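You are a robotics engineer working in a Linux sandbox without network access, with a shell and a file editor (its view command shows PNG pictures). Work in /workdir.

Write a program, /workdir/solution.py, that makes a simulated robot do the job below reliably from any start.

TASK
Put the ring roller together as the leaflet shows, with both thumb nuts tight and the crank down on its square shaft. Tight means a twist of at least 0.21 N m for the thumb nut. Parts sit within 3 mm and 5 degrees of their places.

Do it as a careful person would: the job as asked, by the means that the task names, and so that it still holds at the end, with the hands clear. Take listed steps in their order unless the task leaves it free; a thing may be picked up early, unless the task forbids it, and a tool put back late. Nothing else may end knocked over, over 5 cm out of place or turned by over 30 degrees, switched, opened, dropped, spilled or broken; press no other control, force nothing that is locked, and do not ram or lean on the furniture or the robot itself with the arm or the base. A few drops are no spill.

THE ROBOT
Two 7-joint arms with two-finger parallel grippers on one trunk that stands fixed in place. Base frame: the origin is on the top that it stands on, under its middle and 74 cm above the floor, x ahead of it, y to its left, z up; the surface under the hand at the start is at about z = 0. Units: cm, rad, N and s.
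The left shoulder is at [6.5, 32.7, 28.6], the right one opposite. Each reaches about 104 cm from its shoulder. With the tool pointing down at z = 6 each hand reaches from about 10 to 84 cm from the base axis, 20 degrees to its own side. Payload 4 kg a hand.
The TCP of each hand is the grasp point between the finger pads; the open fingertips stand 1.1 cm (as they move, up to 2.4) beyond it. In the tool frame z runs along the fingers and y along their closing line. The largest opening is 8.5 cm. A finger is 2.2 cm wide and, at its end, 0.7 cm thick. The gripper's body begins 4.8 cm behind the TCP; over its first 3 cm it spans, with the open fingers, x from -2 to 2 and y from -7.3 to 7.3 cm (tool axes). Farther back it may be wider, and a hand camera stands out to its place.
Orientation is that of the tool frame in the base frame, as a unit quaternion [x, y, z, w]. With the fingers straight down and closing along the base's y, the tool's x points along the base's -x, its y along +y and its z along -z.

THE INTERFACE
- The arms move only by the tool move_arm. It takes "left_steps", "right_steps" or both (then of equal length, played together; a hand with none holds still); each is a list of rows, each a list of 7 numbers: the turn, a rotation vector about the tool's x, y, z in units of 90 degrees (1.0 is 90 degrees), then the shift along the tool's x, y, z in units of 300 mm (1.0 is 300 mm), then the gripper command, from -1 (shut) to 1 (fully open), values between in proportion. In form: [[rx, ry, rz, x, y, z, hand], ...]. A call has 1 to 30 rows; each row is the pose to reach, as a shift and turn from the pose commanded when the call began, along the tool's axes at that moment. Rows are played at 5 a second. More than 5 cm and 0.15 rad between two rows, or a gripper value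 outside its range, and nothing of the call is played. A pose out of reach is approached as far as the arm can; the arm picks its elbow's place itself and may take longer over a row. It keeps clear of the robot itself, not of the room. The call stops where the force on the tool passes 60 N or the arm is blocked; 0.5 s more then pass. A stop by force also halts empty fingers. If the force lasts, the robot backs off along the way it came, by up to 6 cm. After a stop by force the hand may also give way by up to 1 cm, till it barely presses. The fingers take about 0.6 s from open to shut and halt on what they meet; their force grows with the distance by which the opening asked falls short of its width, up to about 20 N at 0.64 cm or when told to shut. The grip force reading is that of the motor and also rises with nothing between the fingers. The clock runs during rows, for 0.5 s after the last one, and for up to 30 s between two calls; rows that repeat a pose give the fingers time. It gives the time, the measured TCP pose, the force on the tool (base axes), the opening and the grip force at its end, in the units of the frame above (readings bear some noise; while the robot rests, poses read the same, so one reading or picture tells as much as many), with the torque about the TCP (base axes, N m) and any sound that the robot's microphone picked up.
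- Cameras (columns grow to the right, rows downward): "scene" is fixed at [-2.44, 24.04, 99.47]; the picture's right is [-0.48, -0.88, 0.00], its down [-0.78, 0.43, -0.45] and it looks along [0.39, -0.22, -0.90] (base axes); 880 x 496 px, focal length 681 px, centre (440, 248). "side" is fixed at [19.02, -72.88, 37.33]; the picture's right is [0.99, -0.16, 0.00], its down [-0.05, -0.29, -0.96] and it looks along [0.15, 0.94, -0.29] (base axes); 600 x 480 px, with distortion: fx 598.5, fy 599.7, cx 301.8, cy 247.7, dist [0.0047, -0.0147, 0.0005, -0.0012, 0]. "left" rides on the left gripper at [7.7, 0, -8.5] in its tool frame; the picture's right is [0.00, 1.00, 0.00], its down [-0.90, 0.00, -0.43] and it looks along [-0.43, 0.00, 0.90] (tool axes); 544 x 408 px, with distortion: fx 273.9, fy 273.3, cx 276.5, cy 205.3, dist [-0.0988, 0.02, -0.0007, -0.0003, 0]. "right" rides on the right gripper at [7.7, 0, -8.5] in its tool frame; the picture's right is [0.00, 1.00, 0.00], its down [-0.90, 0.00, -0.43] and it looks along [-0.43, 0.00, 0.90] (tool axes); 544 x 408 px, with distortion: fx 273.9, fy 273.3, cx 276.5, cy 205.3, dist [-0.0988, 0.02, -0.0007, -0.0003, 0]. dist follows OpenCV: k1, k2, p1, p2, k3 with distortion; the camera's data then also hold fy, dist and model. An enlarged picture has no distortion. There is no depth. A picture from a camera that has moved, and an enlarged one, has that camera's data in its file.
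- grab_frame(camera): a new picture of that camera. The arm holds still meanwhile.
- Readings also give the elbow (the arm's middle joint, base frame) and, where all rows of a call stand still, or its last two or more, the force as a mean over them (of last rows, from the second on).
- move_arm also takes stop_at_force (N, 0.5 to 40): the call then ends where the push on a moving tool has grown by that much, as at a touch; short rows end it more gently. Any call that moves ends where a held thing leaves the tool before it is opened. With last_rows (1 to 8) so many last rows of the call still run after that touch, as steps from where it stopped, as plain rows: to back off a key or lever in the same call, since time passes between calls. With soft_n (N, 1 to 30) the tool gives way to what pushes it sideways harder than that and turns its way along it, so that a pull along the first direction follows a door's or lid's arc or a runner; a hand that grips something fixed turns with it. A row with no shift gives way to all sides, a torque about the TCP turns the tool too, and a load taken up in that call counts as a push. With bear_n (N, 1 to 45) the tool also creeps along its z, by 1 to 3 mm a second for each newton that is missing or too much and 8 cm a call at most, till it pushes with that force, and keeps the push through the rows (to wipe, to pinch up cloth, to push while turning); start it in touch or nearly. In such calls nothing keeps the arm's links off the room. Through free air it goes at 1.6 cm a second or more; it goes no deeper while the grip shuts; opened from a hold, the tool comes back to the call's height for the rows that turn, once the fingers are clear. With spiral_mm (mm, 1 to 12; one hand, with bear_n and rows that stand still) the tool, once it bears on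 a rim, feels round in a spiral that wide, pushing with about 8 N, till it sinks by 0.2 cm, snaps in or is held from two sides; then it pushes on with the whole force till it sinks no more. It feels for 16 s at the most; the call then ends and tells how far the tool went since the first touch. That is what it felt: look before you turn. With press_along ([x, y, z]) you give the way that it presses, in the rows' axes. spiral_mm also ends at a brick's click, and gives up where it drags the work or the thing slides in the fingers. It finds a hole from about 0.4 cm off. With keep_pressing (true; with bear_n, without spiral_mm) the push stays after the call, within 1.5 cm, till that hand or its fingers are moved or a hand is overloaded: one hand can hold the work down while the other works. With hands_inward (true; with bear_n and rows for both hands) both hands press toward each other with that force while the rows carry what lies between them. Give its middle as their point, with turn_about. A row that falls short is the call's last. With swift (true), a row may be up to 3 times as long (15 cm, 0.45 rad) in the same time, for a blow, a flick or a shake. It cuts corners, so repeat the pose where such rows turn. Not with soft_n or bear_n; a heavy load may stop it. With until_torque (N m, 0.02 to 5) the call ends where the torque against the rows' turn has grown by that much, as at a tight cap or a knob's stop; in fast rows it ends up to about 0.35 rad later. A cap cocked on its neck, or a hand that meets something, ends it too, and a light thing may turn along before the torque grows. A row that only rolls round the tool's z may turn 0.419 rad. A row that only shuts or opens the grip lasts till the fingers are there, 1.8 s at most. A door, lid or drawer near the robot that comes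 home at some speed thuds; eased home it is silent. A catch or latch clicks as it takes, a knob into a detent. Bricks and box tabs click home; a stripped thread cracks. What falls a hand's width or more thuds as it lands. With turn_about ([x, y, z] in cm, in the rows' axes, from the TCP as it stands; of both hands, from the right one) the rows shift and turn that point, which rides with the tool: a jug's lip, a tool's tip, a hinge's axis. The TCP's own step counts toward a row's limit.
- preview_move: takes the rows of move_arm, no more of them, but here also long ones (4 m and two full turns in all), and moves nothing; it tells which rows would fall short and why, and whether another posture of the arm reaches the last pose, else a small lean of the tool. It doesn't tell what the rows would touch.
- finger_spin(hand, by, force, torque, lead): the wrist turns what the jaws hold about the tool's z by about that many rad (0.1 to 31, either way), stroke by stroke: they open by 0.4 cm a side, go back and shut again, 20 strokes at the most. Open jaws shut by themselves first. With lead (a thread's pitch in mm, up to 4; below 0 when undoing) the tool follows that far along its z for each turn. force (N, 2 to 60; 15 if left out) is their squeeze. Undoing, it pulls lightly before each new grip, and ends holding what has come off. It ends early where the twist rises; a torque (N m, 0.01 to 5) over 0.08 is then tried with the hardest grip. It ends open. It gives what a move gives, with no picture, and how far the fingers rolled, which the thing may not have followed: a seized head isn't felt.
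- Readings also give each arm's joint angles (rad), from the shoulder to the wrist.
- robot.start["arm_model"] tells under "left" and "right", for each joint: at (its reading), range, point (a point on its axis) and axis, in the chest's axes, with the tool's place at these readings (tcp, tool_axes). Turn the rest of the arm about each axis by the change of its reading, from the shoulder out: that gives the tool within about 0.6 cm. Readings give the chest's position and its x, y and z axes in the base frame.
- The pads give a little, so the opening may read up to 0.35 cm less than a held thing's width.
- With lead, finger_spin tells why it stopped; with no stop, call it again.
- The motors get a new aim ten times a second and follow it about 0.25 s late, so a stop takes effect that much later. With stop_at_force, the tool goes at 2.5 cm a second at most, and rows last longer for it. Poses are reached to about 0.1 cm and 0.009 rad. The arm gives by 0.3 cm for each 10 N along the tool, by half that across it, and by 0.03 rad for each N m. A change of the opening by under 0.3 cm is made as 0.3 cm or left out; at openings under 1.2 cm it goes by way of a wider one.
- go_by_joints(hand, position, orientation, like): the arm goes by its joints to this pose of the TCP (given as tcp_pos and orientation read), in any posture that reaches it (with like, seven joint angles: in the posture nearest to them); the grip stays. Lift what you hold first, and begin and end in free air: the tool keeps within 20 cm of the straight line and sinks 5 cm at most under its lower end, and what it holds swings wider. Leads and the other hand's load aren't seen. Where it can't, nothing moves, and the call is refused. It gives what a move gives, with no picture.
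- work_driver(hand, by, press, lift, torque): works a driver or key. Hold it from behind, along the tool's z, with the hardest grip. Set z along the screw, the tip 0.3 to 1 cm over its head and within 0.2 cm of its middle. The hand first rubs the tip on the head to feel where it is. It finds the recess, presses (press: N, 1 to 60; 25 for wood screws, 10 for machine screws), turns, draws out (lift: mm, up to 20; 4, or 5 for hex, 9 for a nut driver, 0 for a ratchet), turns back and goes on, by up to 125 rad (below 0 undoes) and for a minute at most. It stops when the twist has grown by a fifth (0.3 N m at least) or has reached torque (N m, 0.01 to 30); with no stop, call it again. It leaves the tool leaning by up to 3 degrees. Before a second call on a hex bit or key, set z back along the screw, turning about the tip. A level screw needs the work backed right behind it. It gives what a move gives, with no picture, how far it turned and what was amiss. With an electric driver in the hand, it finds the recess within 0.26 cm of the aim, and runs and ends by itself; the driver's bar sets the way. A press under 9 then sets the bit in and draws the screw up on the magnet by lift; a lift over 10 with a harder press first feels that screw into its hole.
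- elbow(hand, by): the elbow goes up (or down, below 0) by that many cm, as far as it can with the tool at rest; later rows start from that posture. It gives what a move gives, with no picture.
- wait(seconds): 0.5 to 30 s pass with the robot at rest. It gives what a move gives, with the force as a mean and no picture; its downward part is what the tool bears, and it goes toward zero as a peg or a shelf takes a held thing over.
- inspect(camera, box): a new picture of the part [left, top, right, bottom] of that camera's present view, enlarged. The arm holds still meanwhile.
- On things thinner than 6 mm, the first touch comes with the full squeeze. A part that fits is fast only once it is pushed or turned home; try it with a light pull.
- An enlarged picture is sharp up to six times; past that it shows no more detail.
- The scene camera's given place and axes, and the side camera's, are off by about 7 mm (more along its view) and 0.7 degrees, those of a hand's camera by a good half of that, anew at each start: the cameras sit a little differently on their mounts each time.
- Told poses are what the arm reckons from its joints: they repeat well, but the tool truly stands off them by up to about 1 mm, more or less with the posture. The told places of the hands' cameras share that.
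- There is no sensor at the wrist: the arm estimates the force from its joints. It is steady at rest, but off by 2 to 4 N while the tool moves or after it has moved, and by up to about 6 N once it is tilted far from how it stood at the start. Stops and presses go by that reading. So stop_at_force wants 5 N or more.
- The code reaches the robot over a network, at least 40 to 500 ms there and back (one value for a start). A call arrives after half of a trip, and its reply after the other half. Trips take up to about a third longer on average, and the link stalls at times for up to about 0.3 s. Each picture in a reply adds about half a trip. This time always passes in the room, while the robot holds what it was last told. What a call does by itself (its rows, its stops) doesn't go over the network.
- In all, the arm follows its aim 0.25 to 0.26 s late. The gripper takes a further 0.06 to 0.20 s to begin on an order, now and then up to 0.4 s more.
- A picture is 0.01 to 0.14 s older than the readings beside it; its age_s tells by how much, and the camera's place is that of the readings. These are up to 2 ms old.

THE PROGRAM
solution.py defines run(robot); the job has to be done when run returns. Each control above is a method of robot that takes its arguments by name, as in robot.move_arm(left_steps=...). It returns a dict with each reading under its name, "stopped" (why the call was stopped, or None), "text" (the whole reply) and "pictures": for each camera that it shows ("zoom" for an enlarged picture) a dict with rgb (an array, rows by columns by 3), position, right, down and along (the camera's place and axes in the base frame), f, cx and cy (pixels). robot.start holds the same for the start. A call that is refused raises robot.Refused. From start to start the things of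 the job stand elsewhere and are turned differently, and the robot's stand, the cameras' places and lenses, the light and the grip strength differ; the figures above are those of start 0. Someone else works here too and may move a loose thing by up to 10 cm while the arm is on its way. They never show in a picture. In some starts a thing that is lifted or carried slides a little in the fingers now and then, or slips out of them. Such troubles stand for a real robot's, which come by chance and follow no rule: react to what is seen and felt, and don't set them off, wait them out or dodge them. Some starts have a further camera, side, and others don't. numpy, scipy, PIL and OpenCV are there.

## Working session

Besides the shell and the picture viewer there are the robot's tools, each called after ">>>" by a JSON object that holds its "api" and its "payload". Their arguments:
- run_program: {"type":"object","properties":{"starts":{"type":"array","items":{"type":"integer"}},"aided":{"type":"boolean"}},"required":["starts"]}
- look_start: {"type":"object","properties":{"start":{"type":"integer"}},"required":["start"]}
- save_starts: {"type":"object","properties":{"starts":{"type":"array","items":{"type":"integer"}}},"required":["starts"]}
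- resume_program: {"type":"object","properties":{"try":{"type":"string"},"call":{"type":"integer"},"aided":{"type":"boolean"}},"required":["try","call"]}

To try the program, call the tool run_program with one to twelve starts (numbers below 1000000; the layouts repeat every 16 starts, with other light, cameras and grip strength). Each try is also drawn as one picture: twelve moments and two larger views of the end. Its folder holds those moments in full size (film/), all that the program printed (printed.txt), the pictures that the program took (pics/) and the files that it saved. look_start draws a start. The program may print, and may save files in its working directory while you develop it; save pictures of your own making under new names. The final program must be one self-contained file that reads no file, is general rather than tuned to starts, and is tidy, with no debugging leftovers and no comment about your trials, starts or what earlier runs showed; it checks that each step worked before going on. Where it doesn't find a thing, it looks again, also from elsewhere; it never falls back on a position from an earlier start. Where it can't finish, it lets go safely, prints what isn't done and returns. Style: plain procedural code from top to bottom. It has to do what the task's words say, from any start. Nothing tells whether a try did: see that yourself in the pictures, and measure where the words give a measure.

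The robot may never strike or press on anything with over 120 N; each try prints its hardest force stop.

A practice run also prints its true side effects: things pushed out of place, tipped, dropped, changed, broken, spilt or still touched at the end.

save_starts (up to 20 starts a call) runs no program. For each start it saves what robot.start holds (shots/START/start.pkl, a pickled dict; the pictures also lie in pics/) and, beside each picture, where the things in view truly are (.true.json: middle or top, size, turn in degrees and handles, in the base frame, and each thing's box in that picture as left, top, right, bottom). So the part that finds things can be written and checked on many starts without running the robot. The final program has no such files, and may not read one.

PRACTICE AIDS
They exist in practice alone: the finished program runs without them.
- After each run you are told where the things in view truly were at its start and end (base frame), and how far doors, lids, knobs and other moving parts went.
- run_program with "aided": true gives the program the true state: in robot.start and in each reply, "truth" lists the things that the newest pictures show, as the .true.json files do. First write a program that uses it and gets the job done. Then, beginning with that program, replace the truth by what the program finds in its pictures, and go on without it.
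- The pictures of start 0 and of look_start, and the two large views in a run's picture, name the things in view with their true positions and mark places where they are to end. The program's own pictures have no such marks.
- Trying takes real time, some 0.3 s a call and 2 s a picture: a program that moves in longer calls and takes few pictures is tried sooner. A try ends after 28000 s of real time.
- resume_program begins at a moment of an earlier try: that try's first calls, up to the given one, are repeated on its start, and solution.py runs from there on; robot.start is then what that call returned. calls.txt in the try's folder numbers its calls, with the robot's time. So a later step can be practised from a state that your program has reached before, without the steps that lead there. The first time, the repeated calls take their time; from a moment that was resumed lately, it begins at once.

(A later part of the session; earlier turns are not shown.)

```bash
cd /workdir && sed -n '/=== STEP 0/,/=== STEP 2/p' runs/009_start8/log.txt | cut -c1-250 | head -120
```

```text
[  53.4] === STEP 0 bush after call 31
[  53.4]   <survey> cpu 0.0 ['bush[33.95 28.86  1.75] t0 h1 q0.85 s1.00', 'bush[31.05 39.11  1.75] t0 h0 q0.82 s1.00']
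[  53.4]   <best_plan> cpu 0.7 bush right c3.6 open4.0 w2.0 g[-0.    0.    3.21] tilt 0/0 goal[28.19 10.58  1.8 ] t0 h-30
[  53.4]   <best_plan> cpu 0.7 bush right c3.6 open4.0 w2.0 g[-0.    0.    3.21] tilt 0/0 goal[28.19 10.58  1.8 ] t0 h-30
[  67.2] #32 move_arm right 22  p [32.07, 16.36, 13.6] w 3.96 F [-0.1, -0.4, -0.3] Mz -0.02 q [ 0.8  0.8 -0.5  1.3  0.4  1.1  0.1]  
[  68.6] #33 move_arm right 3  p [34.0, 28.89, 10.1] w 3.96 F [1.6, 0.2, -0.1] Mz 0.02 q [ 1.   1.1 -0.5  0.7  0.5  1.4  0.5]  
[  68.6] #34 inspect {'camera': 'right', 'box': [167, 123, 376, 280]}
[  68.6]   <settle> cpu 0.0 bush[33.94 28.88  1.75] t0 h0 q0.84 s1.00
[  68.6]   <settle> cpu 0.0 roller[29.68 20.72  1.5 ] t0 h1 q0.16 s0.31
[  68.6]   <settle> cpu 0.0 drive[30.38 21.14  4.45] t0 h22 q0.04 s0.12
[  68.6]   <settle> cpu 0.0 roller[29.27 21.53  2.49] t90 h150 q0.17 s0.36
[  68.6]   <settle> cpu 0.0 roller[29.75 21.54  2.49] t90 h163 q0.18 s0.28
[  68.6]   <settle> cpu 0.0 roller[29.53 21.23  2.49] t90 h-147 q0.12 s0.26
[  68.6]   <settle> cpu 0.0 roller[28.88 20.82  2.49] t90 h-67 q0.12 s0.12
[  68.6]   <settle> cpu 0.0 roller[32.41 20.53  1.5 ] t0 h0 q0.09 s0.23
[  68.6]   <settle> cpu 0.0 roller[32.97 21.54  2.49] t90 h11 q0.10 s0.26
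[  68.6]   <settle> cpu 0.0 roller[32.64 21.15  2.49] t90 h156 q0.08 s0.22
[  68.6]   <settle> cpu 0.0 roller[32.92 21.53  2.49] t90 h-119 q0.09 s0.14
[  68.6]   <settle> cpu 0.0 roller[32.33 21.45  2.49] t90 h105 q0.09 s0.16
[  68.6]   <search> cpu 0.6 []
[  68.6]   <best_plan> cpu 0.4 bush right c2.4 open4.0 w2.0 g[-0.    0.    3.21] tilt 0/0 goal[28.19 10.58  1.8 ] t0 h-30
[  73.9] #35 move_arm right 2 {'stop_at_force': 12} p [33.89, 28.92, 3.31] w 3.96 F [0.0, -0.7, 1.3] Mz -0.09 q [ 1.   1.2 -0.5  0.8  0.5  1.2  0.5]  
[  75.1] #36 move_arm right 1  p [33.9, 28.92, 3.3] w 2.0 F [1.0, -0.4, 0.3] Mz -0.09 q [ 1.   1.2 -0.5  0.8  0.5  1.2  0.5]  
[  75.1]   <close_on> cpu 0.0 True
[  75.1]   <pick> cpu 1.9 True
[  77.1] #37 move_arm right 7  p [28.24, 10.61, 12.6] w 1.96 F [2.9, -2.1, 0.9] Mz -0.02 q [ 0.8  0.7 -0.5  1.6  0.4  1.  -0.1]  
[  77.1]   <carry> cpu 0.0 True
[  77.1] #38 inspect {'camera': 'right', 'box': [178, 197, 363, 335]}
[  77.1]   <measure_held> True change in tool frame [-0.3  -0.61 -0.02 -0.08 -0.13  0.09] [0.75 0.59]
[  77.1] #39 inspect {'camera': 'right', 'box': [0, 0, 544, 408]}
[  77.1]   <plate_shift> cpu 0.0 [-0.11 -0.02  0.08 -0.09 -0.08  0.04]
[  77.1]   <lower_onto_seat> cpu 0.3 False
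[  77.1]   <best_plan> cpu 0.0 bush right c0.6 open8.5 w2.0 g[0.11 0.11 3.3 ] tilt 0/1 goal[28. 22.  0.] t0 h-30
[  79.0] #40 move_arm right 4  p [28.07, 22.07, 6.09] w 1.96 F [1.1, -1.6, -0.8] Mz 0.11 q [ 1.   1.  -0.4  1.2  0.4  1.  -0.1]  
[  79.0]   <carry> cpu 0.0 True
[  79.0] #41 inspect {'camera': 'right', 'box': [176, 198, 359, 335]}
[  79.0]   <measure_held> True change in tool frame [ 0.21 -0.02  0.03 -0.07 -0.01  0.1 ] [0.86 0.71]
[  80.9] #42 move_arm right 1 {'stop_at_force': 8} p [28.22, 22.09, 3.48] w 1.96 F [1.0, -1.0, -1.8] Mz 0.09 q [ 1.   1.  -0.4  1.3  0.4  1.  -0.1]  
[  81.8] #43 move_arm right 1  p [28.23, 22.09, 3.51] w 3.0 F [1.2, -0.8, -1.4] Mz 0.08 q [ 1.   1.  -0.4  1.3  0.4  1.  -0.1]  
[  83.0] #44 move_arm right 3  p [28.23, 21.95, 10.6] w 3.0 F [-0.8, -1.0, 0.2] Mz 0.01 q [ 1.   0.9 -0.4  1.2  0.4  1.1 -0.1]  
[  83.0] #45 inspect {'camera': 'right', 'box': [148, 109, 392, 292]}
[  83.0]   <settle> cpu 0.0 bush[28.04 22.13  1.75] t0 h-35 q0.81 s1.00
[  83.0]   <settle> cpu 0.1 roller[27.   14.04  3.3 ] t0 h-2 q0.21 s0.32
[  83.0]   <settle> cpu 0.1 drive[29.24 15.47  6.25] t0 h46 q0.00 s0.10
[  83.0]   <settle> cpu 0.1 roller[26.82 15.06  4.29] t90 h175 q0.23 s0.41
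[  83.0]   <settle> cpu 0.1 roller[27.99 15.4   4.29] t90 h164 q0.20 s0.22
[  83.0]   <settle> cpu 0.0 roller[27.08 14.98  4.29] t90 h23 q0.15 s0.19
[  83.0]   <settle> cpu 0.1 roller[27.43 15.27  4.29] t90 h-144 q0.24 s0.35
[  83.0]   <search> cpu 0.4 []
[  83.0]   <set_down> cpu 0.9 None
[  83.0]   <survey> cpu 0.0 ['bush[31.05 39.11  1.75] t0 h0 q0.82 s1.00', 'bush[28.04 22.13  1.75] t0 h-35 q0.81 s1.00']
[  83.0]   <best_plan> cpu 0.4 bush right c4.0 open4.0 w2.0 g[-0.07 -0.28  3.17] tilt 15/15 goal[28.19 10.58  1.8 ] t0 h-15
[  83.0]   <best_plan> cpu 0.4 bush right c4.0 open4.0 w2.0 g[-0.07 -0.28  3.17] tilt 15/15 goal[28.19 10.58  1.8 ] t0 h-15
[  86.0] #46 move_arm right 4  p [30.47, 37.15, 9.88] w 4.0 F [-1.1, -2.4, 1.2] Mz -0.06 q [ 1.1  1.1 -0.4  0.8  0.4  1.  -0.1]  
[  86.0] #47 inspect {'camera': 'right', 'box': [168, 124, 377, 281]}
[  86.0]   <settle> cpu 0.0 bush[31.12 39.13  1.75] t0 h0 q0.82 s1.00
[  86.0]   <search> cpu 0.0 []
[  86.0]   <best_plan> cpu 0.4 bush right c3.9 open4.0 w2.0 g[-0.07 -0.28  3.17] tilt 15/15 goal[28.19 10.58  1.8 ] t0 h-15
[  90.0] #48 move_arm right 2 {'stop_at_force': 12} p [30.97, 38.87, 3.08] w 4.0 F [-1.4, -0.9, 0.8] Mz -0.08 q [ 1.1  1.2 -0.4  0.8  0.4  1.  -0.1]  
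[  91.2] #49 move_arm right 1  p [31.02, 38.91, 3.12] w 2.0 F [-2.0, -2.3, -0.7] Mz -0.16 q [ 1.1  1.2 -0.4  0.8  0.4  1.  -0.1]  
[  91.2]   <close_on> cpu 0.0 True
[  91.2]   <pick> cpu 1.0 True
[  93.6] #50 move_arm right 8  p [28.07, 10.29, 12.42] w 2.0 F [-2.0, -1.8, 0.3] Mz -0.11 q [ 0.9  0.5 -0.3  1.9  0.4  0.5 -0.4]  
[  93.6]   <carry> cpu 0.0 True
[  93.6] #51 inspect {'camera': 'right', 'box': [178, 199, 363, 337]}
[  93.6]   <measure_held> True change in tool frame [-0.26 -0.35 -0.16  0.06 -0.12 -0.01] [0.77 0.5 ]
[  93.6] #52 inspect {'camera': 'right', 'box': [0, 0, 544, 408]}
[  93.6]   <plate_shift> cpu 0.0 [-0.13 -0.04 -0.05 -0.03  0.    0.08]
[  93.6]   <lower_onto_seat> cpu 0.3 False
[  93.6]   <best_plan> cpu 0.0 bush right c2.2 open8.5 w2.0 g[ 0.03 -0.37  3.14] tilt 15/15 goal[20. 20.  0.] t0 h0
[  95.7] #53 move_arm right 4  p [19.95, 19.62, 6.15] w 2.0 F [0.1, -1.9, -1.0] Mz -0.01 q [ 1.1  0.7 -0.3  1.8  0.5  0.4 -0.4]  
[  95.7]   <carry> cpu 0.0 True
[  95.7] #54 inspect {'camera': 'right', 'box': [175, 198, 360, 336]}
[  95.7]   <measure_held> True change in tool frame [-0.12  0.04 -0.08 -0.02 -0.04  0.05] [0.9 0.9]
[  97.6] #55 move_arm right 1 {'stop_at_force': 8} p [20.03, 19.67, 3.2] w 2.0 F [-1.5, -1.9, -0.5] Mz -0.06 q [ 1.1  0.8 -0.3  1.8  0.5  0.4 -0.5]  
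[  98.6] #56 move_arm right 1  p [20.04, 19.67, 3.22] w 3.0 F [-1.4, -1.9, 0.0] Mz -0.07 q [ 1.1  0.8 -0.3  1.8  0.5  0.4 -0.5]  
[  99.8] #57 move_arm right 3  p [19.66, 17.86, 9.99] w 3.0 F [-2.3, -0.7, -0.3] Mz -0.13 q [ 1.1  0.6 -0.4  1.8  0.5  0.5 -0.4]  
[  99.8] #58 inspect {'camera': 'right', 'box': [145, 109, 392, 294]}
[  99.8]   <settle> cpu 0.0 bush[20.02 20.12  1.75] t0 h-1 q0.85 s1.00
[  99.8]   <search> cpu 0.0 []
[  99.8]   <set_down> cpu 0.4 None
[  99.8]   <survey> cpu 0.0 ['bush[28.04 22.13  1.75] t0 h-35 q0.81 s1.00', 'bush[20.02 20.12  1.75] t0 h-1 q0.85 s1.00']
[  99.8]   <best_plan> cpu 0.4 bush right c2.1 open4.0 w2.0 g[0.   0.   3.21] tilt 0/0 goal[28.19 10.58  1.8 ] t0 h-15
[  99.8]   <best_plan> cpu 0.4 bush right c2.1 open4.0 w2.0 g[0.   0.   3.21] tilt 0/0 goal[28.19 10.58  1.8 ] t0 h-15
[ 102.0] #59 move_arm right 3  p [19.99, 20.17, 10.13] w 4.0 F [0.6, -0.8, 0.6] Mz -0.08 q [ 1.1  0.8 -0.4  1.4  0.3  1.  -0.5]  
[ 102.0] #60 inspect {'camera': 'right', 'box': [168, 122, 377, 279]}
[ 102.0]   <settle> cpu 0.0 bush[20.01 20.12  1.75] t0 h-1 q0.83 s1.00
[ 102.0]   <settle> cpu 0.0 roller[23.12 13.43  1.5 ] t0 h-2 q0.19 s0.36
[ 102.0]   <settle> cpu 0.1 drive[23.14 13.09  4.45] t0 h43 q0.00 s0.14
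[ 102.0]   <settle> cpu 0.0 roller[23.1  14.57  2.49] t90 h-17 q0.19 s0.54
[ 102.0]   <settle> cpu 0.0 roller[23.48 14.25  2.49] t90 h48 q0.19 s0.34
[ 102.0]   <settle> cpu 0.1 roller[23.33 14.46  2.49] t90 h3 q0.33 s0.49
[ 102.0]   <settle> cpu 0.1 roller[22.39 14.14  2.49] t90 h-60 q0.22 s0.44
[ 102.0]   <search> cpu 0.4 []
[ 102.0]   <best_plan> cpu 0.3 bush right c2.1 open4.0 w2.0 g[0.   0.   3.21] tilt 0/0 goal[28.19 10.58  1.8 ] t0 h0
[ 106.3] #61 move_arm right 2 {'stop_at_force': 12} p [20.02, 20.11, 3.21] w 4.0 F [0.1, -4.1, 1.2] Mz -0.05 q [ 1.1  0.9 -0.3  1.4  0.4  0.8 -0.5]  
[ 107.4] #62 move_arm right 1  p [20.04, 20.11, 3.19] w 1.96 F [0.0, -3.8, 1.5] Mz -0.07 q [ 1.1  0.9 -0.3  1.4  0.4  0.8 -0.5]  
[ 107.4]   <close_on> cpu 0.0 True
[ 107.4]   <pick> cpu 1.3 True
[ 108.7] #63 move_arm right 5  p [25.32, 13.74, 11.64] w 0.0 F [-1.4, -1.2, -0.4] Mz -0.08 q [ 0.9  0.7 -0.4  1.6  0.3  0.9 -0.4] stopped in row 4 (right hand): the held thing left the tool; the commanded pose is now the measured one stopped in row 4
[ 109.4] #64 move_arm right 1  p [25.33, 13.75, 11.65] w 0.0 F [-0.8, -1.5, -0.5] Mz -0.07 q [ 0.9  0.7 -0.4  1.6  0.3  0.9 -0.4]  
[ 109.4]   <carry> cpu 0.0 False
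[ 109.4]   <lower_onto_seat> cpu 0.0 False
[ 109.4]   <set_down> cpu 0.0 None
[ 114.6] #65 move_arm right 22  p [19.88, -64.06, 32.53] w 0.0 F [-3.4, 1.2, 0.2] Mz -0.06 q [-0.6  0.1  0.7  1.7 -0.   1.3  0.1]  
[ 114.6] #66 inspect {'camera': 'scene', 'box': [0, 0, 880, 496]}
[ 114.6] #67 inspect {'camera': 'scene', 'box': [192, 248, 422, 378]}
[ 114.6]   <settle> cpu 0.0 bush[21.   19.38  1.75] t0 h1 q0.76 s1.00
[ 114.6]   <settle> cpu 0.0 nut[21.04 19.51  1.02] t21 h-2 q0.43 s1.00
[ 114.6]   <search> cpu 0.1 ['bush[21.   19.38  1.75] t0 h1 q0.76 s1.00']
[ 114.6]   <survey> cpu 0.5 ['bush[28.04 22.13  1.75] t0 h-35 q0.81 s1.00', 'bush[21.   19.38  1.75] t0 h1 q0.76 s1.00']
[ 114.6]   <best_plan> cpu 0.6 bush right c3.3 open4.0 w2.0 g[0.   0.   3.21] tilt 0/0 goal[28.19 10.58  1.8 ] t0 h-45
[ 114.6]   <best_plan> cpu 0.6 bush right c3.3 open4.0 w2.0 g[0.   0.   3.21] tilt 0/0 goal[28.19 10.58  1.8 ] t0 h-45
[ 121.5] #68 move_arm right 22  p [27.74, 18.2, 11.65] w 4.0 F [1.8, -0.2, -0.3] Mz -0.06 q [ 1.   0.8 -0.4  1.3  0.3  1.1 -0.8]  
[ 122.3] #69 move_arm right 1  p [28.14, 22.08, 10.35] w 4.0 F [-0.8, -0.4, 2.8] Mz -0.02 q [ 1.   0.9 -0.4  1.2  0.3  1.1 -0.7]  
[ 122.3] #70 inspect {'camera': 'right', 'box': [168, 123, 375, 278]}
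[ 122.3]   <settle> cpu 0.0 bush[28.04 22.24  1.75] t0 h-33 q0.80 s1.00
[ 122.3]   <search> cpu 0.0 []
[ 122.3]   <best_plan> cpu 0.4 bush right c2.2 open4.0 w2.0 g[0.   0.   3.21] tilt 0/0 goal[28.19 10.58  1.8 ] t0 h-15
[ 126.3] #71 move_arm right 2 {'stop_at_force': 12} p [28.0, 22.28, 3.16] w 4.0 F [0.5, 0.6, 1.9] Mz 0.04 q [ 1.   1.  -0.3  1.3  0.3  1.  -0.7]  
```

```bash
cd /workdir && sed -n '/=== STEP 4/,$p' runs/009_start8/log.txt | cut -c1-520
```

```text
[ 283.2] === STEP 4 drive after call 182
[ 283.2]   <survey> cpu 0.0 ['drive[ 47.35 -33.52   4.45] t0 h63 q0.64 s1.00']
[ 283.2]   <best_plan> cpu 0.1 drive right c0.9 open7.0 w5.0 g[-0.   -0.    4.69] tilt 0/0 goal[34.6  6.1  0.3] t0 h90
[ 283.2]   <best_plan> cpu 0.1 drive right c0.9 open7.0 w5.0 g[-0.   -0.    4.69] tilt 0/0 goal[34.6  6.1  0.3] t0 h90
[ 286.6] #183 move_arm right 11  p [47.44, -33.51, 11.71] w 6.99 F [-0.9, 0.2, -0.2] Mz -0.05 q [-0.1  0.5 -0.2  1.9  0.1  0.8 -0.6]  
[ 286.6] #184 inspect {'camera': 'right', 'box': [115, 91, 430, 327]}
[ 286.6]   <settle> cpu 0.1 drive[ 47.12 -33.39   4.45] t0 h65 q0.71 s1.00
[ 286.6]   <search> cpu 0.0 []
[ 286.6]   <best_plan> cpu 0.1 drive right c0.6 open7.0 w5.0 g[-0.   -0.    4.69] tilt 0/0 goal[34.6  6.1  0.3] t0 h90
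[ 290.4] #185 move_arm right 2 {'stop_at_force': 12} p [47.15, -33.32, 4.71] w 6.99 F [-0.3, -0.3, -0.1] Mz -0.02 q [-0.1  0.6 -0.1  2.   0.2  0.5 -0.6]  
[ 292.0] #186 move_arm right 1  p [47.17, -33.35, 4.72] w 4.97 F [-2.4, 0.4, 0.3] Mz -0.03 q [-0.1  0.6 -0.1  2.   0.2  0.6 -0.6]  
[ 292.0]   <close_on> cpu 0.0 True
[ 292.0]   <pick> cpu 0.5 True
[ 295.6] #187 move_arm right 11  p [34.58, 5.99, 8.44] w 4.97 F [1.0, 0.1, -5.2] Mz 0.02 q [ 0.8  0.7 -0.2  1.7  0.2  0.8 -1.1]  
[ 295.6]   <carry> cpu 0.0 True
[ 295.6] #188 inspect {'camera': 'right', 'box': [95, 145, 445, 408]}
[ 295.6]   <measure_held> True change in tool frame [-0.65 -0.18 -0.06  0.09 -0.21  0.16] [0.77 0.42]
[ 295.6] #189 inspect {'camera': 'right', 'box': [0, 0, 544, 408]}
[ 295.6]   <plate_shift> cpu 0.0 [-0.06 -0.   -0.02 -0.08  0.02  0.05]
[ 298.0] #190 move_arm right 1 {'stop_at_force': 10} p [34.36, 5.95, 5.29] w 4.97 F [-0.3, 0.3, -3.0] Mz -0.05 q [ 0.8  0.7 -0.3  1.7  0.3  0.7 -1.2]  
[ 298.7] #191 move_arm right 1  p [34.35, 5.95, 5.28] w 4.97 F [0.0, 0.5, -3.5] Mz -0.06 q [ 0.8  0.7 -0.3  1.7  0.3  0.7 -1.2]  
[ 298.7] #192 inspect {'camera': 'right', 'box': [92, 148, 438, 408]}
[ 298.7]   <measure_held> True change in tool frame [ 0.01 -0.24  0.15  0.06  0.05  0.01] [0.76 0.43]
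[ 298.7]   <offset> cpu 0.0 (array([0.03, 0.08, 0.14]), array([-0.02,  0.02]), 'h 0.1')
[ 298.7]   <lower_onto_seat> cpu 0.4 True
[ 300.9] #193 move_arm right 1  p [34.35, 5.94, 5.28] w 6.01 F [-0.1, 0.5, 1.1] Mz -0.15 q [ 0.8  0.7 -0.3  1.7  0.3  0.7 -1.2]  
[ 302.1] #194 move_arm right 3  p [34.33, 5.86, 12.2] w 6.01 F [0.1, -1.5, -0.1] Mz -0.05 q [ 0.7  0.6 -0.3  1.7  0.2  0.9 -1.1]  
[ 302.1] #195 inspect {'camera': 'right', 'box': [0, 0, 544, 408]}
[ 302.1]   <plate_shift> cpu 0.1 [-0.07 -0.02 -0.01 -0.12 -0.04  0.05]
[ 302.1] #196 inspect {'camera': 'right', 'box': [156, 120, 386, 292]}
[ 302.1]   <offset> cpu 0.0 (array([ 0.04, -0.  ,  0.12]), array([ 0.03, -0.03]), 'h -0.8')
[ 302.1]   <confirm> cpu 0.3 (True, 'drive[34.6   6.1   4.75] t0 h89 q0.76 s1.00')
[ 302.1] === STEP 5 bridge after call 196
[ 302.1]   <survey> cpu 0.0 ['bridge[ 28.54 -14.36   0.52] t0 h-15 q0.81 s1.00']
[ 302.1]   <best_plan> cpu 0.0 bridge right c1.1 open5.2 w3.2 g[ 3.   -0.    2.48] tilt 0/0 goal[28.2   6.08  5.3 ] t0 h0
[ 302.1]   <best_plan> cpu 0.0 bridge right c1.1 open5.2 w3.2 g[ 3.   -0.    2.48] tilt 0/0 goal[28.2   6.08  5.3 ] t0 h0
[ 304.5] #197 move_arm right 6  p [28.06, -14.19, 9.63] w 5.2 F [1.2, -0.9, 0.2] Mz 0.05 q [ 0.5  0.4 -0.2  2.3  0.2  0.5 -1.1]  
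[ 304.5] #198 inspect {'camera': 'right', 'box': [62, 33, 483, 349]}
[ 304.5]   <settle> cpu 0.1 bridge[ 28.52 -14.26   0.53] t0 h-15 q0.70 s0.92
[ 304.5]   <settle> cpu 0.0 roller_rest[ 27.52 -28.9    1.12] t0 h0 q0.53 s0.54
[ 304.5]   <settle> cpu 0.0 roller[ 34.64 -26.62   1.5 ] t0 h-0 q0.12 s0.52
[ 304.5]   <settle> cpu 0.0 roller[ 34.83 -25.27   2.49] t90 h-105 q0.11 s0.51
[ 304.5]   <settle> cpu 0.0 roller[ 34.26 -26.15   2.49] t90 h-171 q0.18 s0.56
[ 304.5]   <settle> cpu 0.0 roller[ 33.4  -26.57   2.49] t90 h-8 q0.11 s0.59
[ 304.5]   <settle> cpu 0.0 roller[ 33.97 -25.23   2.49] t90 h132 q0.12 s0.61
[ 304.5]   <settle> cpu 0.1 drive[20.25  5.79  5.14] t7 h46 q0.51 s0.08
[ 304.5]   <settle> cpu 0.0 roller[16.62  7.43  1.5 ] t0 h2 q0.00 s0.05
[ 304.5]   <settle> cpu 0.1 drive[18.83  8.88  2.49] t90 h-132 q0.71 s0.06
[ 304.5]   <settle> cpu 0.0 drive[19.76  7.42  3.57] t46 h61 q0.00 s0.00
[ 304.5]   <settle> cpu 0.1 drive[19.23  6.49  3.57] t46 h52 q0.47 s0.09
[ 304.5]   <settle> cpu 0.1 drive[17.55  7.63  2.5 ] t90 h-9 q0.29 s0.07
[ 304.5]   <search> cpu 0.8 []
[ 304.5]   <best_plan> cpu 0.0 bridge right c1.0 open5.2 w3.2 g[ 3.   -0.    2.48] tilt 0/0 goal[28.2   6.08  5.3 ] t0 h0
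[ 309.0] #199 move_arm right 2 {'stop_at_force': 12} p [28.13, -14.25, 2.52] w 5.2 F [-0.4, 0.8, 1.5] Mz 0.03 q [ 0.6  0.6 -0.1  2.4  0.2  0.2 -1.2]  
[ 310.1] #200 move_arm right 1  p [28.13, -14.28, 2.53] w 3.2 F [-0.8, -1.3, 0.9] Mz 0.02 q [ 0.6  0.6 -0.1  2.4  0.2  0.2 -1.2]  
[ 310.1]   <close_on> cpu 0.0 True
[ 310.1]   <pick> cpu 1.0 True
[ 312.9] #201 move_arm right 7  p [31.17, 6.06, 13.59] w 3.2 F [-0.3, -1.1, -4.8] Mz -0.07 q [ 0.8  0.6 -0.3  1.7  0.2  0.9 -1.2]  
[ 312.9]   <carry> cpu 0.0 True
[ 312.9] #202 inspect {'camera': 'right', 'box': [16, 26, 525, 408]}
[ 312.9]   <measure_held> True change in tool frame [ 0.01 -0.05 -0.22  0.   -0.09  0.09] [0.77 0.53]
[ 312.9] #203 inspect {'camera': 'right', 'box': [0, 0, 544, 408]}
[ 312.9]   <plate_shift> cpu 0.1 [-0.02  0.   -0.03 -0.08 -0.01  0.08]
[ 316.9] #204 move_arm right 2 {'stop_at_force': 10} p [31.1, 6.04, 8.07] w 3.2 F [0.6, -0.9, -2.4] Mz -0.01 q [ 0.8  0.7 -0.3  1.8  0.2  0.8 -1.2]  
[ 317.7] #205 move_arm right 1  p [31.1, 6.04, 8.07] w 3.2 F [1.1, -1.3, -2.3] Mz 0.0 q [ 0.8  0.7 -0.3  1.8  0.2  0.8 -1.2]  
[ 317.7] #206 inspect {'camera': 'right', 'box': [16, 29, 521, 408]}
[ 317.7]   <measure_held> True change in tool frame [-0.02  0.37 -0.14 -0.03 -0.05 -0.  ] [0.76 0.76]
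[ 317.7]   <offset> cpu 0.0 (array([0.1 , 0.11, 0.32]), array([-0.04,  0.1 ]), 'h 0.1')
[ 317.7]   <lower_onto_seat> cpu 0.5 True
[ 318.9] #207 move_arm right 1  p [31.07, 6.09, 8.1] w 4.16 F [-0.5, 0.0, 1.1] Mz -0.07 q [ 0.8  0.7 -0.3  1.8  0.2  0.8 -1.2]  
[ 320.2] #208 move_arm right 3  p [31.12, 6.07, 15.15] w 4.16 F [-1.8, -1.2, -0.1] Mz 0.11 q [ 0.8  0.6 -0.3  1.7  0.2  0.9 -1.2]  
[ 320.2] #209 inspect {'camera': 'right', 'box': [0, 0, 544, 408]}
[ 320.2]   <plate_shift> cpu 0.1 [ 0.01  0.03 -0.04 -0.05 -0.    0.06]
[ 320.2] #210 inspect {'camera': 'right', 'box': [102, 62, 442, 318]}
[ 320.2]   <offset> cpu 0.0 (array([0.09, 0.03, 0.95]), array([-0.04,  0.08]), 'h 0.0')
[ 320.2]   <confirm> cpu 0.2 (True, 'bridge[31.55  6.09  5.8 ] t0 h0 q0.79 s0.86')
[ 320.2] === STEP 6 nut after call 210
[ 320.2]   <survey> cpu 0.0 ['nut[40.14 19.46  0.75] t0 h-1 q0.77 s1.00', 'nut[16.84 36.39  0.75] t0 h-0 q0.79 s1.00']
[ 320.2]   <best_plan> cpu 0.1 nut right c2.9 open4.4 w3.0 g[0.   0.   2.55] tilt 0/0 goal[28.19 10.58  6.3 ] t0 h0
[ 320.2]   <best_plan> cpu 0.0 nut right c2.9 open4.4 w3.0 g[0.   0.   2.55] tilt 0/0 goal[28.19 10.58  6.3 ] t0 h0
[ 323.0] #211 move_arm right 8  p [16.84, 36.36, 9.49] w 4.49 F [0.0, -1.4, 1.4] Mz -0.14 q [ 1.4  1.2 -0.3  0.5  0.3  1.5 -1.2]  
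[ 323.0] #212 inspect {'camera': 'right', 'box': [181, 132, 362, 268]}
[ 323.0]   <settle> cpu 0.0 nut[16.89 36.43  0.75] t0 h4 q0.83 s1.00
[ 323.0]   <search> cpu 0.0 []
[ 323.0]   <best_plan> cpu 0.0 nut right c2.7 open4.4 w3.0 g[0.   0.   2.55] tilt 0/0 goal[28.19 10.58  6.3 ] t0 h15
[ 326.6] #213 move_arm right 3 {'stop_at_force': 12} p [16.84, 36.45, 2.53] w 4.49 F [1.2, -0.7, 1.2] Mz -0.02 q [ 1.3  1.3 -0.3  0.6  0.3  1.3 -1.2]  
[ 328.3] #214 move_arm right 1  p [16.84, 36.45, 2.57] w 3.0 F [0.4, -0.7, 0.3] Mz -0.03 q [ 1.3  1.3 -0.3  0.6  0.3  1.3 -1.2]  
[ 328.3]   <close_on> cpu 0.0 True
[ 328.3]   <pick> cpu 0.3 True
[ 330.9] #215 move_arm right 9  p [28.22, 10.64, 11.93] w 3.0 F [-0.2, -1.8, 0.6] Mz -0.07 q [ 0.8  0.7 -0.4  1.6  0.3  0.9 -0.8]  
[ 330.9]   <carry> cpu 0.0 True
[ 330.9] #216 inspect {'camera': 'right', 'box': [199, 207, 343, 315]}
[ 330.9]   <measure_held> True change in tool frame [-0.03  0.12 -0.    0.13 -0.16  0.1 ] [0.85 0.86]
[ 330.9] #217 inspect {'camera': 'right', 'box': [0, 0, 544, 408]}
[ 330.9]   <plate_shift> cpu 0.1 [-0.05 -0.05 -0.01 -0.08  0.02  0.11]
[ 333.0] #218 move_arm right 1 {'stop_at_force': 10} p [28.1, 10.45, 9.92] w 3.04 F [0.9, 1.5, -2.4] Mz -0.01 q [ 0.9  0.7 -0.4  1.7  0.3  0.9 -0.9] stopped in row 1 (right hand): the force on the tool changed by as much as was asked; the commanded pose now lies on the row's line, as far along as the tool got stopped in row 1 (right hand): the force on the tool changed by as much as was asked; the commanded pose now lies on the row's line, as far along as the tool got
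[ 333.8] #219 move_arm right 1  p [28.08, 10.46, 10.0] w 3.04 F [0.7, -3.8, -1.2] Mz 0.0 q [ 0.8  0.7 -0.4  1.6  0.3  0.9 -0.9]  
[ 333.8] #220 inspect {'camera': 'right', 'box': [195, 204, 339, 311]}
[ 333.8]   <measure_held> True change in tool frame [ 0.03 -0.16  0.01  0.02  0.   -0.  ] [0.85 0.85]
[ 333.8]   <offset> cpu 0.0 (array([0.08, 0.95, 0.22]), array([0.05, 0.06]), 'h -0.0')
[ 333.8]   <lower_onto_seat> cpu 0.4 True
[ 397.4] #221 finger_spin right 0 {'hand': 'right', 'by': 25, 'lead': 1.5, 'torque': 0.3} p [28.25, 10.53, 9.63] w 4.56 F [-1.5, -0.2, 1.7] Mz 0.01 q [ 1.5  0.7  0.7  1.7 -0.6  0.9 -3.1]  fingers rolled: 15.533 | strokes: 6
[ 397.4]   <offset> cpu 0.0 (array([0.26, 0.68, 0.4 ]), array([-0.03, -0.26]), 'h -170.4')
[ 456.9] #222 finger_spin right 0 {'hand': 'right', 'by': 25, 'lead': 1.5, 'torque': 0.3} p [28.2, 10.5, 9.37] w 4.56 F [-0.6, -0.8, 0.1] Mz 0.09 q [ 1.5  0.7  0.7  1.7 -0.6  0.9 -3.1]  fingers rolled: 12.566 | strokes: 5
[ 456.9]   <offset> cpu 0.0 (array([0.29, 0.42, 0.36]), array([-0.06, -0.28]), 'h -170.7')
[ 522.6] #223 finger_spin right 0 {'hand': 'right', 'by': 25, 'lead': 1.5, 'torque': 0.3} p [28.2, 10.5, 9.25] w 4.6 F [-1.0, -0.8, 0.1] Mz -0.05 q [ 1.4  0.7  0.5  1.7 -0.4  0.9 -2.2] the twist at the wrist rose to the torque asked for fingers rolled: 9.721 | strokes: 7 | stopped: the twist at the wrist rose to the torque asked for
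[ 522.6]   <offset> cpu 0.0 (array([0.27, 0.3 , 0.3 ]), array([ 0.14, -0.23]), 'h -111.7')
[ 523.6] #224 move_arm right 1  p [28.2, 10.5, 9.25] w 5.6 F [-0.9, -0.9, 0.1] Mz -0.04 q [ 1.4  0.7  0.5  1.7 -0.4  0.9 -2.2]  
[ 524.9] #225 move_arm right 3  p [28.16, 10.47, 16.32] w 5.6 F [0.2, -1.5, -0.2] Mz -0.13 q [ 1.4  0.6  0.5  1.6 -0.3  1.  -2.2]  
[ 524.9] #226 inspect {'camera': 'right', 'box': [0, 0, 544, 408]}
[ 524.9]   <plate_shift> cpu 0.1 [ 0.06  0.03  0.04 -0.02 -0.01  0.03]
[ 524.9] #227 inspect {'camera': 'right', 'box': [222, 159, 323, 235]}
[ 524.9]   <offset> cpu 0.0 (array([0.04, 0.13, 0.39]), array([ 0.03, -0.04]), 'h 0.0')
[ 524.9]   <confirm> cpu 0.2 (True, 'nut[28.19 10.58  7.05] t0 h15 q0.86 s1.00')
[ 530.1] #228 move_arm right 20  p [20.1, -64.08, 32.53] w 5.6 F [-0.2, -0.5, 0.7] Mz -0.04 q [-0.1  0.1  1.3  1.7 -0.1  1.4  0.2]  
```

```bash
cd /workdir && ls && wc -l src/*.py && cat src/00_header.py src/10_frames.py src/20_shapes.py src/21_things.py src/22_robot.py
```

```text
dev
mont.py
pics
runs
shots
solution.py
src
start0
truth_table.py
v
   19 src/00_header.py
   45 src/10_frames.py
   57 src/20_shapes.py
   69 src/21_things.py
   63 src/22_robot.py
  111 src/30_views.py
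  181 src/40_fit.py
  148 src/50_find.py
  152 src/60_motion.py
  190 src/70_survey.py
  139 src/80_plan.py
  251 src/90_steps.py
 1425 total
"""Puts the ring roller together: bushes, grooved rollers, drive roller, bridge, thumb nuts and crank.

Lengths are in cm, and a place is a 4 x 4 pose in the base frame. Every thing has a model made of convex
pieces, which is laid over the pictures to measure it and drawn into a height map to keep clear of it.
All that is known about the room and the robot is kept in one dict, called world.
"""
from functools import cache
from itertools import product

import cv2
import numpy as np
from numpy.linalg import inv, norm
from scipy.optimize import least_squares
from scipy.spatial import ConvexHull
from scipy.spatial.transform import Rotation

HANDS = ("left", "right")


# ---------------------------------------------------------------- poses

def pose(position=(0, 0, 0), rotation=np.eye(3)):
    matrix = np.eye(4)
    matrix[:3, :3], matrix[:3, 3] = rotation, position
    return matrix


def turn(axis, degrees):
    return twist(np.r_[np.eye(3)["xyz".index(axis)] * np.radians(degrees), 0, 0, 0])


def twist(vector):
    """The pose given by a rotation vector followed by a shift."""
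    return pose(vector[3:], cv2.Rodrigues(np.array(vector[:3], float))[0])


def untwist(matrix):
    return np.r_[Rotation.from_matrix(matrix[:3, :3]).as_rotvec(), matrix[:3, 3]]


def raised(matrix, height):
    return pose((0, 0, height)) @ matrix


def carried(matrix, points):
    return np.asarray(points) @ matrix[:3, :3].T + matrix[:3, 3]


def heading(matrix):
    return np.degrees(np.arctan2(matrix[1, 0], matrix[0, 0]))


def tilt(matrix):
    return np.degrees(np.arccos(np.clip(matrix[2, 2], -1, 1)))


def ramp(value, low, high):
    return np.clip((value - low) / (high - low), 0, 1)


def unit(vectors):
    return vectors / (norm(vectors, axis=-1, keepdims=True) + 1e-12)


# ---------------------------------------------------------------- shapes

PAINTS = ("green", "steel", "dark", "bronze", "yellow", "red", "wood", "hole")


def edge_marks(start, end, first_normal, second_normal, spacing):
    """Points along an edge: place, direction, the normals of both faces, and the length each stands for."""
    length = norm(end - start)
    count = max(1, round(length / spacing))
    return [np.r_[start + (end - start) * (k + 0.5) / count, (end - start) / length, first_normal, second_normal,
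                  length / count] for k in range(count)]


def solid(paint, corners, spacing=0.3):
    """A convex piece of a thing."""
    hull = ConvexHull(corners)
    normals = hull.equations[:, :3]
    marks = []
    for face, neighbours in enumerate(hull.neighbors):
        for corner, other in enumerate(neighbours):
            if other > face and normals[face] @ normals[other] < 0.9999:
                ends = hull.points[np.delete(hull.simplices[face], corner)]
                marks += edge_marks(*ends, normals[face], normals[other], spacing)
    middle = hull.points.mean(0)
    return dict(paint=paint, corners=hull.points[hull.vertices], marks=np.array(marks), middle=middle,
                radius=norm(hull.points - middle, axis=1).max(), planes=np.unique(hull.equations.round(5), axis=0))


def ring(radius, z, x=0.0, y=0.0, sides=32):
    """A level polygon whose mean radius is the given one; four sides give a square of that half width."""
    angles = (np.arange(sides) + 0.5) * 2 * np.pi / sides
    radius *= np.sqrt(2) if sides == 4 else 2 / (1 + np.cos(np.pi / sides))
    return np.c_[x + radius * np.cos(angles), y + radius * np.sin(angles), np.full(sides, z)]


def lathe(paint, profile, x=0.0, y=0.0, sides=32):
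    return solid(paint, np.vstack([ring(radius, z, x, y, sides) for radius, z in profile]))


def block(paint, xs, ys, zs, spacing=0.3):
    return solid(paint, list(product(xs, ys, zs)), spacing)


def model(solids, holes=(), blur=0.04):
    """A thing's shape: convex pieces, rims of holes as (corners, 1 if it opens upward else -1), and its edges' blur."""
    marks = [piece["marks"] for piece in solids]
    for corners, side in holes:
        facing = np.array([0.0, 0.0, side])
        marks.append(np.vstack([edge_marks(a, b, facing, facing, 0.2)
                                for a, b in zip(corners, np.roll(corners, 1, axis=0))]))
    paints = [PAINTS.index(piece["paint"]) for piece in solids] + [PAINTS.index("hole")] * len(holes)
    corners = np.vstack([piece["corners"] for piece in solids])
    middle = (corners.min(0) + corners.max(0)) / 2
    return dict(solids=solids, holes=holes, marks=np.vstack(marks), corners=corners, middle=middle, blur=blur,
                paints=np.repeat(paints, [len(m) for m in marks]), radius=norm(corners - middle, axis=1).max())


# ---------------------------------------------------------------- the things

PLATE_TOP = 1.8
POSTS = ((-3.0, 4.5), (-3.0, -4.5))
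SHAFT = (3.4, 0.0)
BOLTS = tuple(product((-5.4, 5.4), (-9.4, 9.4)))
LEAFLET_LEAN = 0.49
ROUND_PARTS = ("bush", "roller", "drive", "nut")
PARTS = ROUND_PARTS + ("bridge", "crank")

SHAPES = dict(
    plate=model([block("green", (-7, 7), (-11, 11), (0, PLATE_TOP), 0.5)]
                + [lathe("steel", [(0.6, PLATE_TOP), (0.6, 6.15), (0.5, 6.3)], *at, 20) for at in POSTS]
                + [lathe("steel", [(0.5, 6.3), (0.5, 7.05), (0.4, 7.25)], *at, 20) for at in POSTS]
                + [lathe("steel", [(1.0, PLATE_TOP), (1.0, 1.95), (0.6, 2.35)], *at, 20) for at in BOLTS],
                [(ring(0.84, PLATE_TOP, *SHAFT), 1)]),
    bush=model([lathe("bronze", [(1.45, 0), (1.45, 0.3)]), lathe("bronze", [(1.0, 0.3), (1.0, 3.25), (0.88, 3.5)])],
               [(ring(0.64, 3.5), 1), (ring(0.64, 0), -1)]),
    roller=model([lathe("steel", [(2.4, 0), (2.5, 0.1), (2.5, 0.6), (2.25, 0.68)]),
                  lathe("steel", [(2.25, 0.68), (2.25, 2.32)]),
                  lathe("steel", [(2.4, 3), (2.5, 2.9), (2.5, 2.4), (2.25, 2.32)])],
                 [(ring(1.08, 3), 1), (ring(1.08, 0), -1)], 0.07),
    drive=model([lathe("steel", [(0.65, 0), (0.8, 0.2), (0.8, 1.5)]), lathe("steel", [(1.2, 1.5), (1.2, 1.8)]),
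                 lathe("dark", [(2.4, 1.8), (2.5, 1.9), (2.5, 4.7), (2.4, 4.8)]),
                 lathe("steel", [(0.8, 4.8), (0.8, 6.05)]),
                 lathe("steel", [(0.55, 6.05), (0.55, 8.55), (0.39, 8.9)], sides=4)]),
    bridge=model([block("yellow", (-1.5, 1.5), (-6.2, 6.2), (0, 1)), block("yellow", (1.45, 8.2), (-1.6, 1.6), (0, 1))],
                 [(ring(radius, z, x, y), 2 * z - 1) for z in (0, 1)
                  for radius, x, y in ((0.66, 0, 4.5), (0.66, 0, -4.5), (0.86, 6.4, 0))]),
    nut=model([lathe("bronze", [(0.9, 0), (0.9, 0.4)]),
               lathe("bronze", [(1.44, 0.4), (1.5, 0.46), (1.5, 1.44), (1.44, 1.5)])],
              [(ring(0.53, 1.5), 1), (ring(0.53, 0), -1)]),
    crank=model([lathe("red", [(1.4, 0), (1.4, 3.2)]), block("red", (1, 11), (-0.87, 0.87), (2.42, 3.18)),
                 lathe("dark", [(0.57, 3.18), (1.12, 5.1), (1.15, 7.4), (0.86, 7.8)], 10.05)],
                [(ring(0.585, 3.2, sides=4), 1), (ring(0.585, 0, sides=4), -1)]),
    crank_rest=model([block("wood", (-7.5, 7.5), (-2.6, 2.6), (0, 1.2)), block("wood", (4.3, 6.7), (-2, 2), (1.2, 3.6)),
                      lathe("wood", [(0.38, 1.2), (0.38, 2.8)], -4.55, sides=12)]),
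    roller_rest=model([block("wood", (-3.6, 3.6), (-3.6, 3.6), (0, 2.2))], [(ring(0.85, 2.2), 1)]),
    leaflet=model([solid("steel", [(x, y, z) for y in (-21.5, 21.5)
                                   for x, z in ((front, 0), (front, 1.9 * front), (front + 2, 1.9 * front + 3.8), (19.3, 0))], 9)
                   for front in range(0, 14, 2)]))


def resting(name, rotation):
    """The pose of a thing that lies on the table, turned like that, with its middle over the origin."""
    shape = SHAPES[name]
    middle = carried(rotation, shape["middle"])
    return pose((-middle[0], -middle[1], -carried(rotation, shape["corners"])[:, 2].min())) @ rotation


def describe(name, paint, count, stances, spins=(0,)):
    """Stances are (rotation, degrees of heading after which it looks alike); spins are look-alike turns about z."""
    return dict(name=name, shape=SHAPES[name], paint=paint, count=count, spins=spins,
                stances=[(resting(name, rotation), period) for rotation, period in stances])


KINDS = {kind["name"]: kind for kind in (
    describe("plate", "green", 1, [(pose(), 180)], (0, 180)),
    describe("crank", "red", 1, [(turn("y", 14), 360), (pose(), 360), (turn("x", 91), 360), (turn("x", -91), 360),
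                                 (turn("y", 153), 360)]),
    describe("bridge", "yellow", 1, [(pose(), 360)]),
    describe("crank_rest", "wood", 1, [(pose(), 180)], (0, 180)),
    describe("roller_rest", "wood", 1, [(pose(), 90)]),
    describe("bush", "bronze", 2, [(pose(), 1), (turn("y", 98.7), 360), (turn("y", 180), 1)]),
    describe("nut", "bronze", 2, [(pose(), 1), (turn("y", 90), 360), (turn("y", 180), 1)]),
    describe("drive", "grey", 1, [(pose(), 1), (turn("y", 90), 360), (turn("y", 46), 360)], (0, 22, 45, 67)),
    describe("roller", "grey", 2, [(pose(), 1), (turn("y", 90), 180)]))}


# ---------------------------------------------------------------- the robot's own shape

UPPER_ARM, FOREARM, WRIST = 42.08, 31.44, 30.95
OPEN = 8.5
COLUMN = 5.0


def fingertip(width):
    """How far the fingertips stand beyond the TCP at this opening."""
    return np.sqrt(5.7 ** 2 - (width / 2 - 0.6) ** 2) - 3.28


def finger_boxes(width):
    half, tip = width / 2, fingertip(width)
    one = [((-1.1, 1.1), (half, half + 0.7), (tip - 3.7, tip)),
           ((-0.8, 0.8), (half, half + 1.25), (tip - 3.7, tip - 0.6)),
           ((-1.35, 1.35), (half + 0.3, half + 3.0), (tip - 5.5, tip - 3.7))]
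    return one + [(xs, (-ys[1], -ys[0]), zs) for xs, ys, zs in one]


def body_boxes(width):
    span = 5.9 + 0.16 * width
    return [((-2, 2), (-4, 4), (-7.8, -4.7)), ((-2, 2), (-span, span), (-9.5, fingertip(width) - 7)),
            ((-5.4, 3.8), (-3.8, 3.8), (-13, -7.8)), ((3.8, 9.8), (-1.6, 1.6), (-12, -8.1)),
            ((-4.6, 7.8), (-4.6, 4.6), (-17, -13)), ((-4.6, 4.6), (-4.6, 4.6), (-35, -17))]


def box_points(boxes, spacing):
    """Points on the faces of these boxes."""
    clouds = []
    for box in boxes:
        grid = np.array(list(product(*(np.linspace(low, high, int((high - low) / spacing) + 2) for low, high in box))))
        clouds.append(grid[((grid == grid.min(0)) | (grid == grid.max(0))).any(1)])
    return np.vstack(clouds)


@cache
def hand_points(width):
    return np.vstack([box_points(finger_boxes(width), 0.6), box_points(body_boxes(width), 1.2)])


def tool_place(world, hand):
    reading = world["reading"]
    return pose(reading[hand + "_tcp_pos"], Rotation.from_quat(reading[hand + "_orientation"]).as_matrix())


def opening(world, hand):
    return world["reading"][hand + "_gripper_width"]


def robot_balls(world, camera):
    """Balls (x, y, z, radius) that fill the robot, but for the hand that carries this camera."""
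    limbs = [((0, 0, 0), (0, 0, 20), 4.5)]
    for hand in HANDS:
        shoulder, tool = world["shoulder"][hand], tool_place(world, hand)
        elbow, wrist = world["reading"][hand + "_elbow"], carried(tool, (0, 0, -WRIST))
        limbs += [(shoulder * (1, 1, 0.1), shoulder, 5.0), (shoulder, elbow, 6.0)]
        if hand != camera:
            limbs += [(elbow, wrist, 6.0), (wrist, carried(tool, (0, 0, -2)), 6.0),
                      (carried(tool, (4, 0, -15)), carried(tool, (8, 0, -10)), 4.5)]
    return np.vstack([np.c_[np.linspace(start, end, 12), np.full(12, radius)] for start, end, radius in limbs])
```

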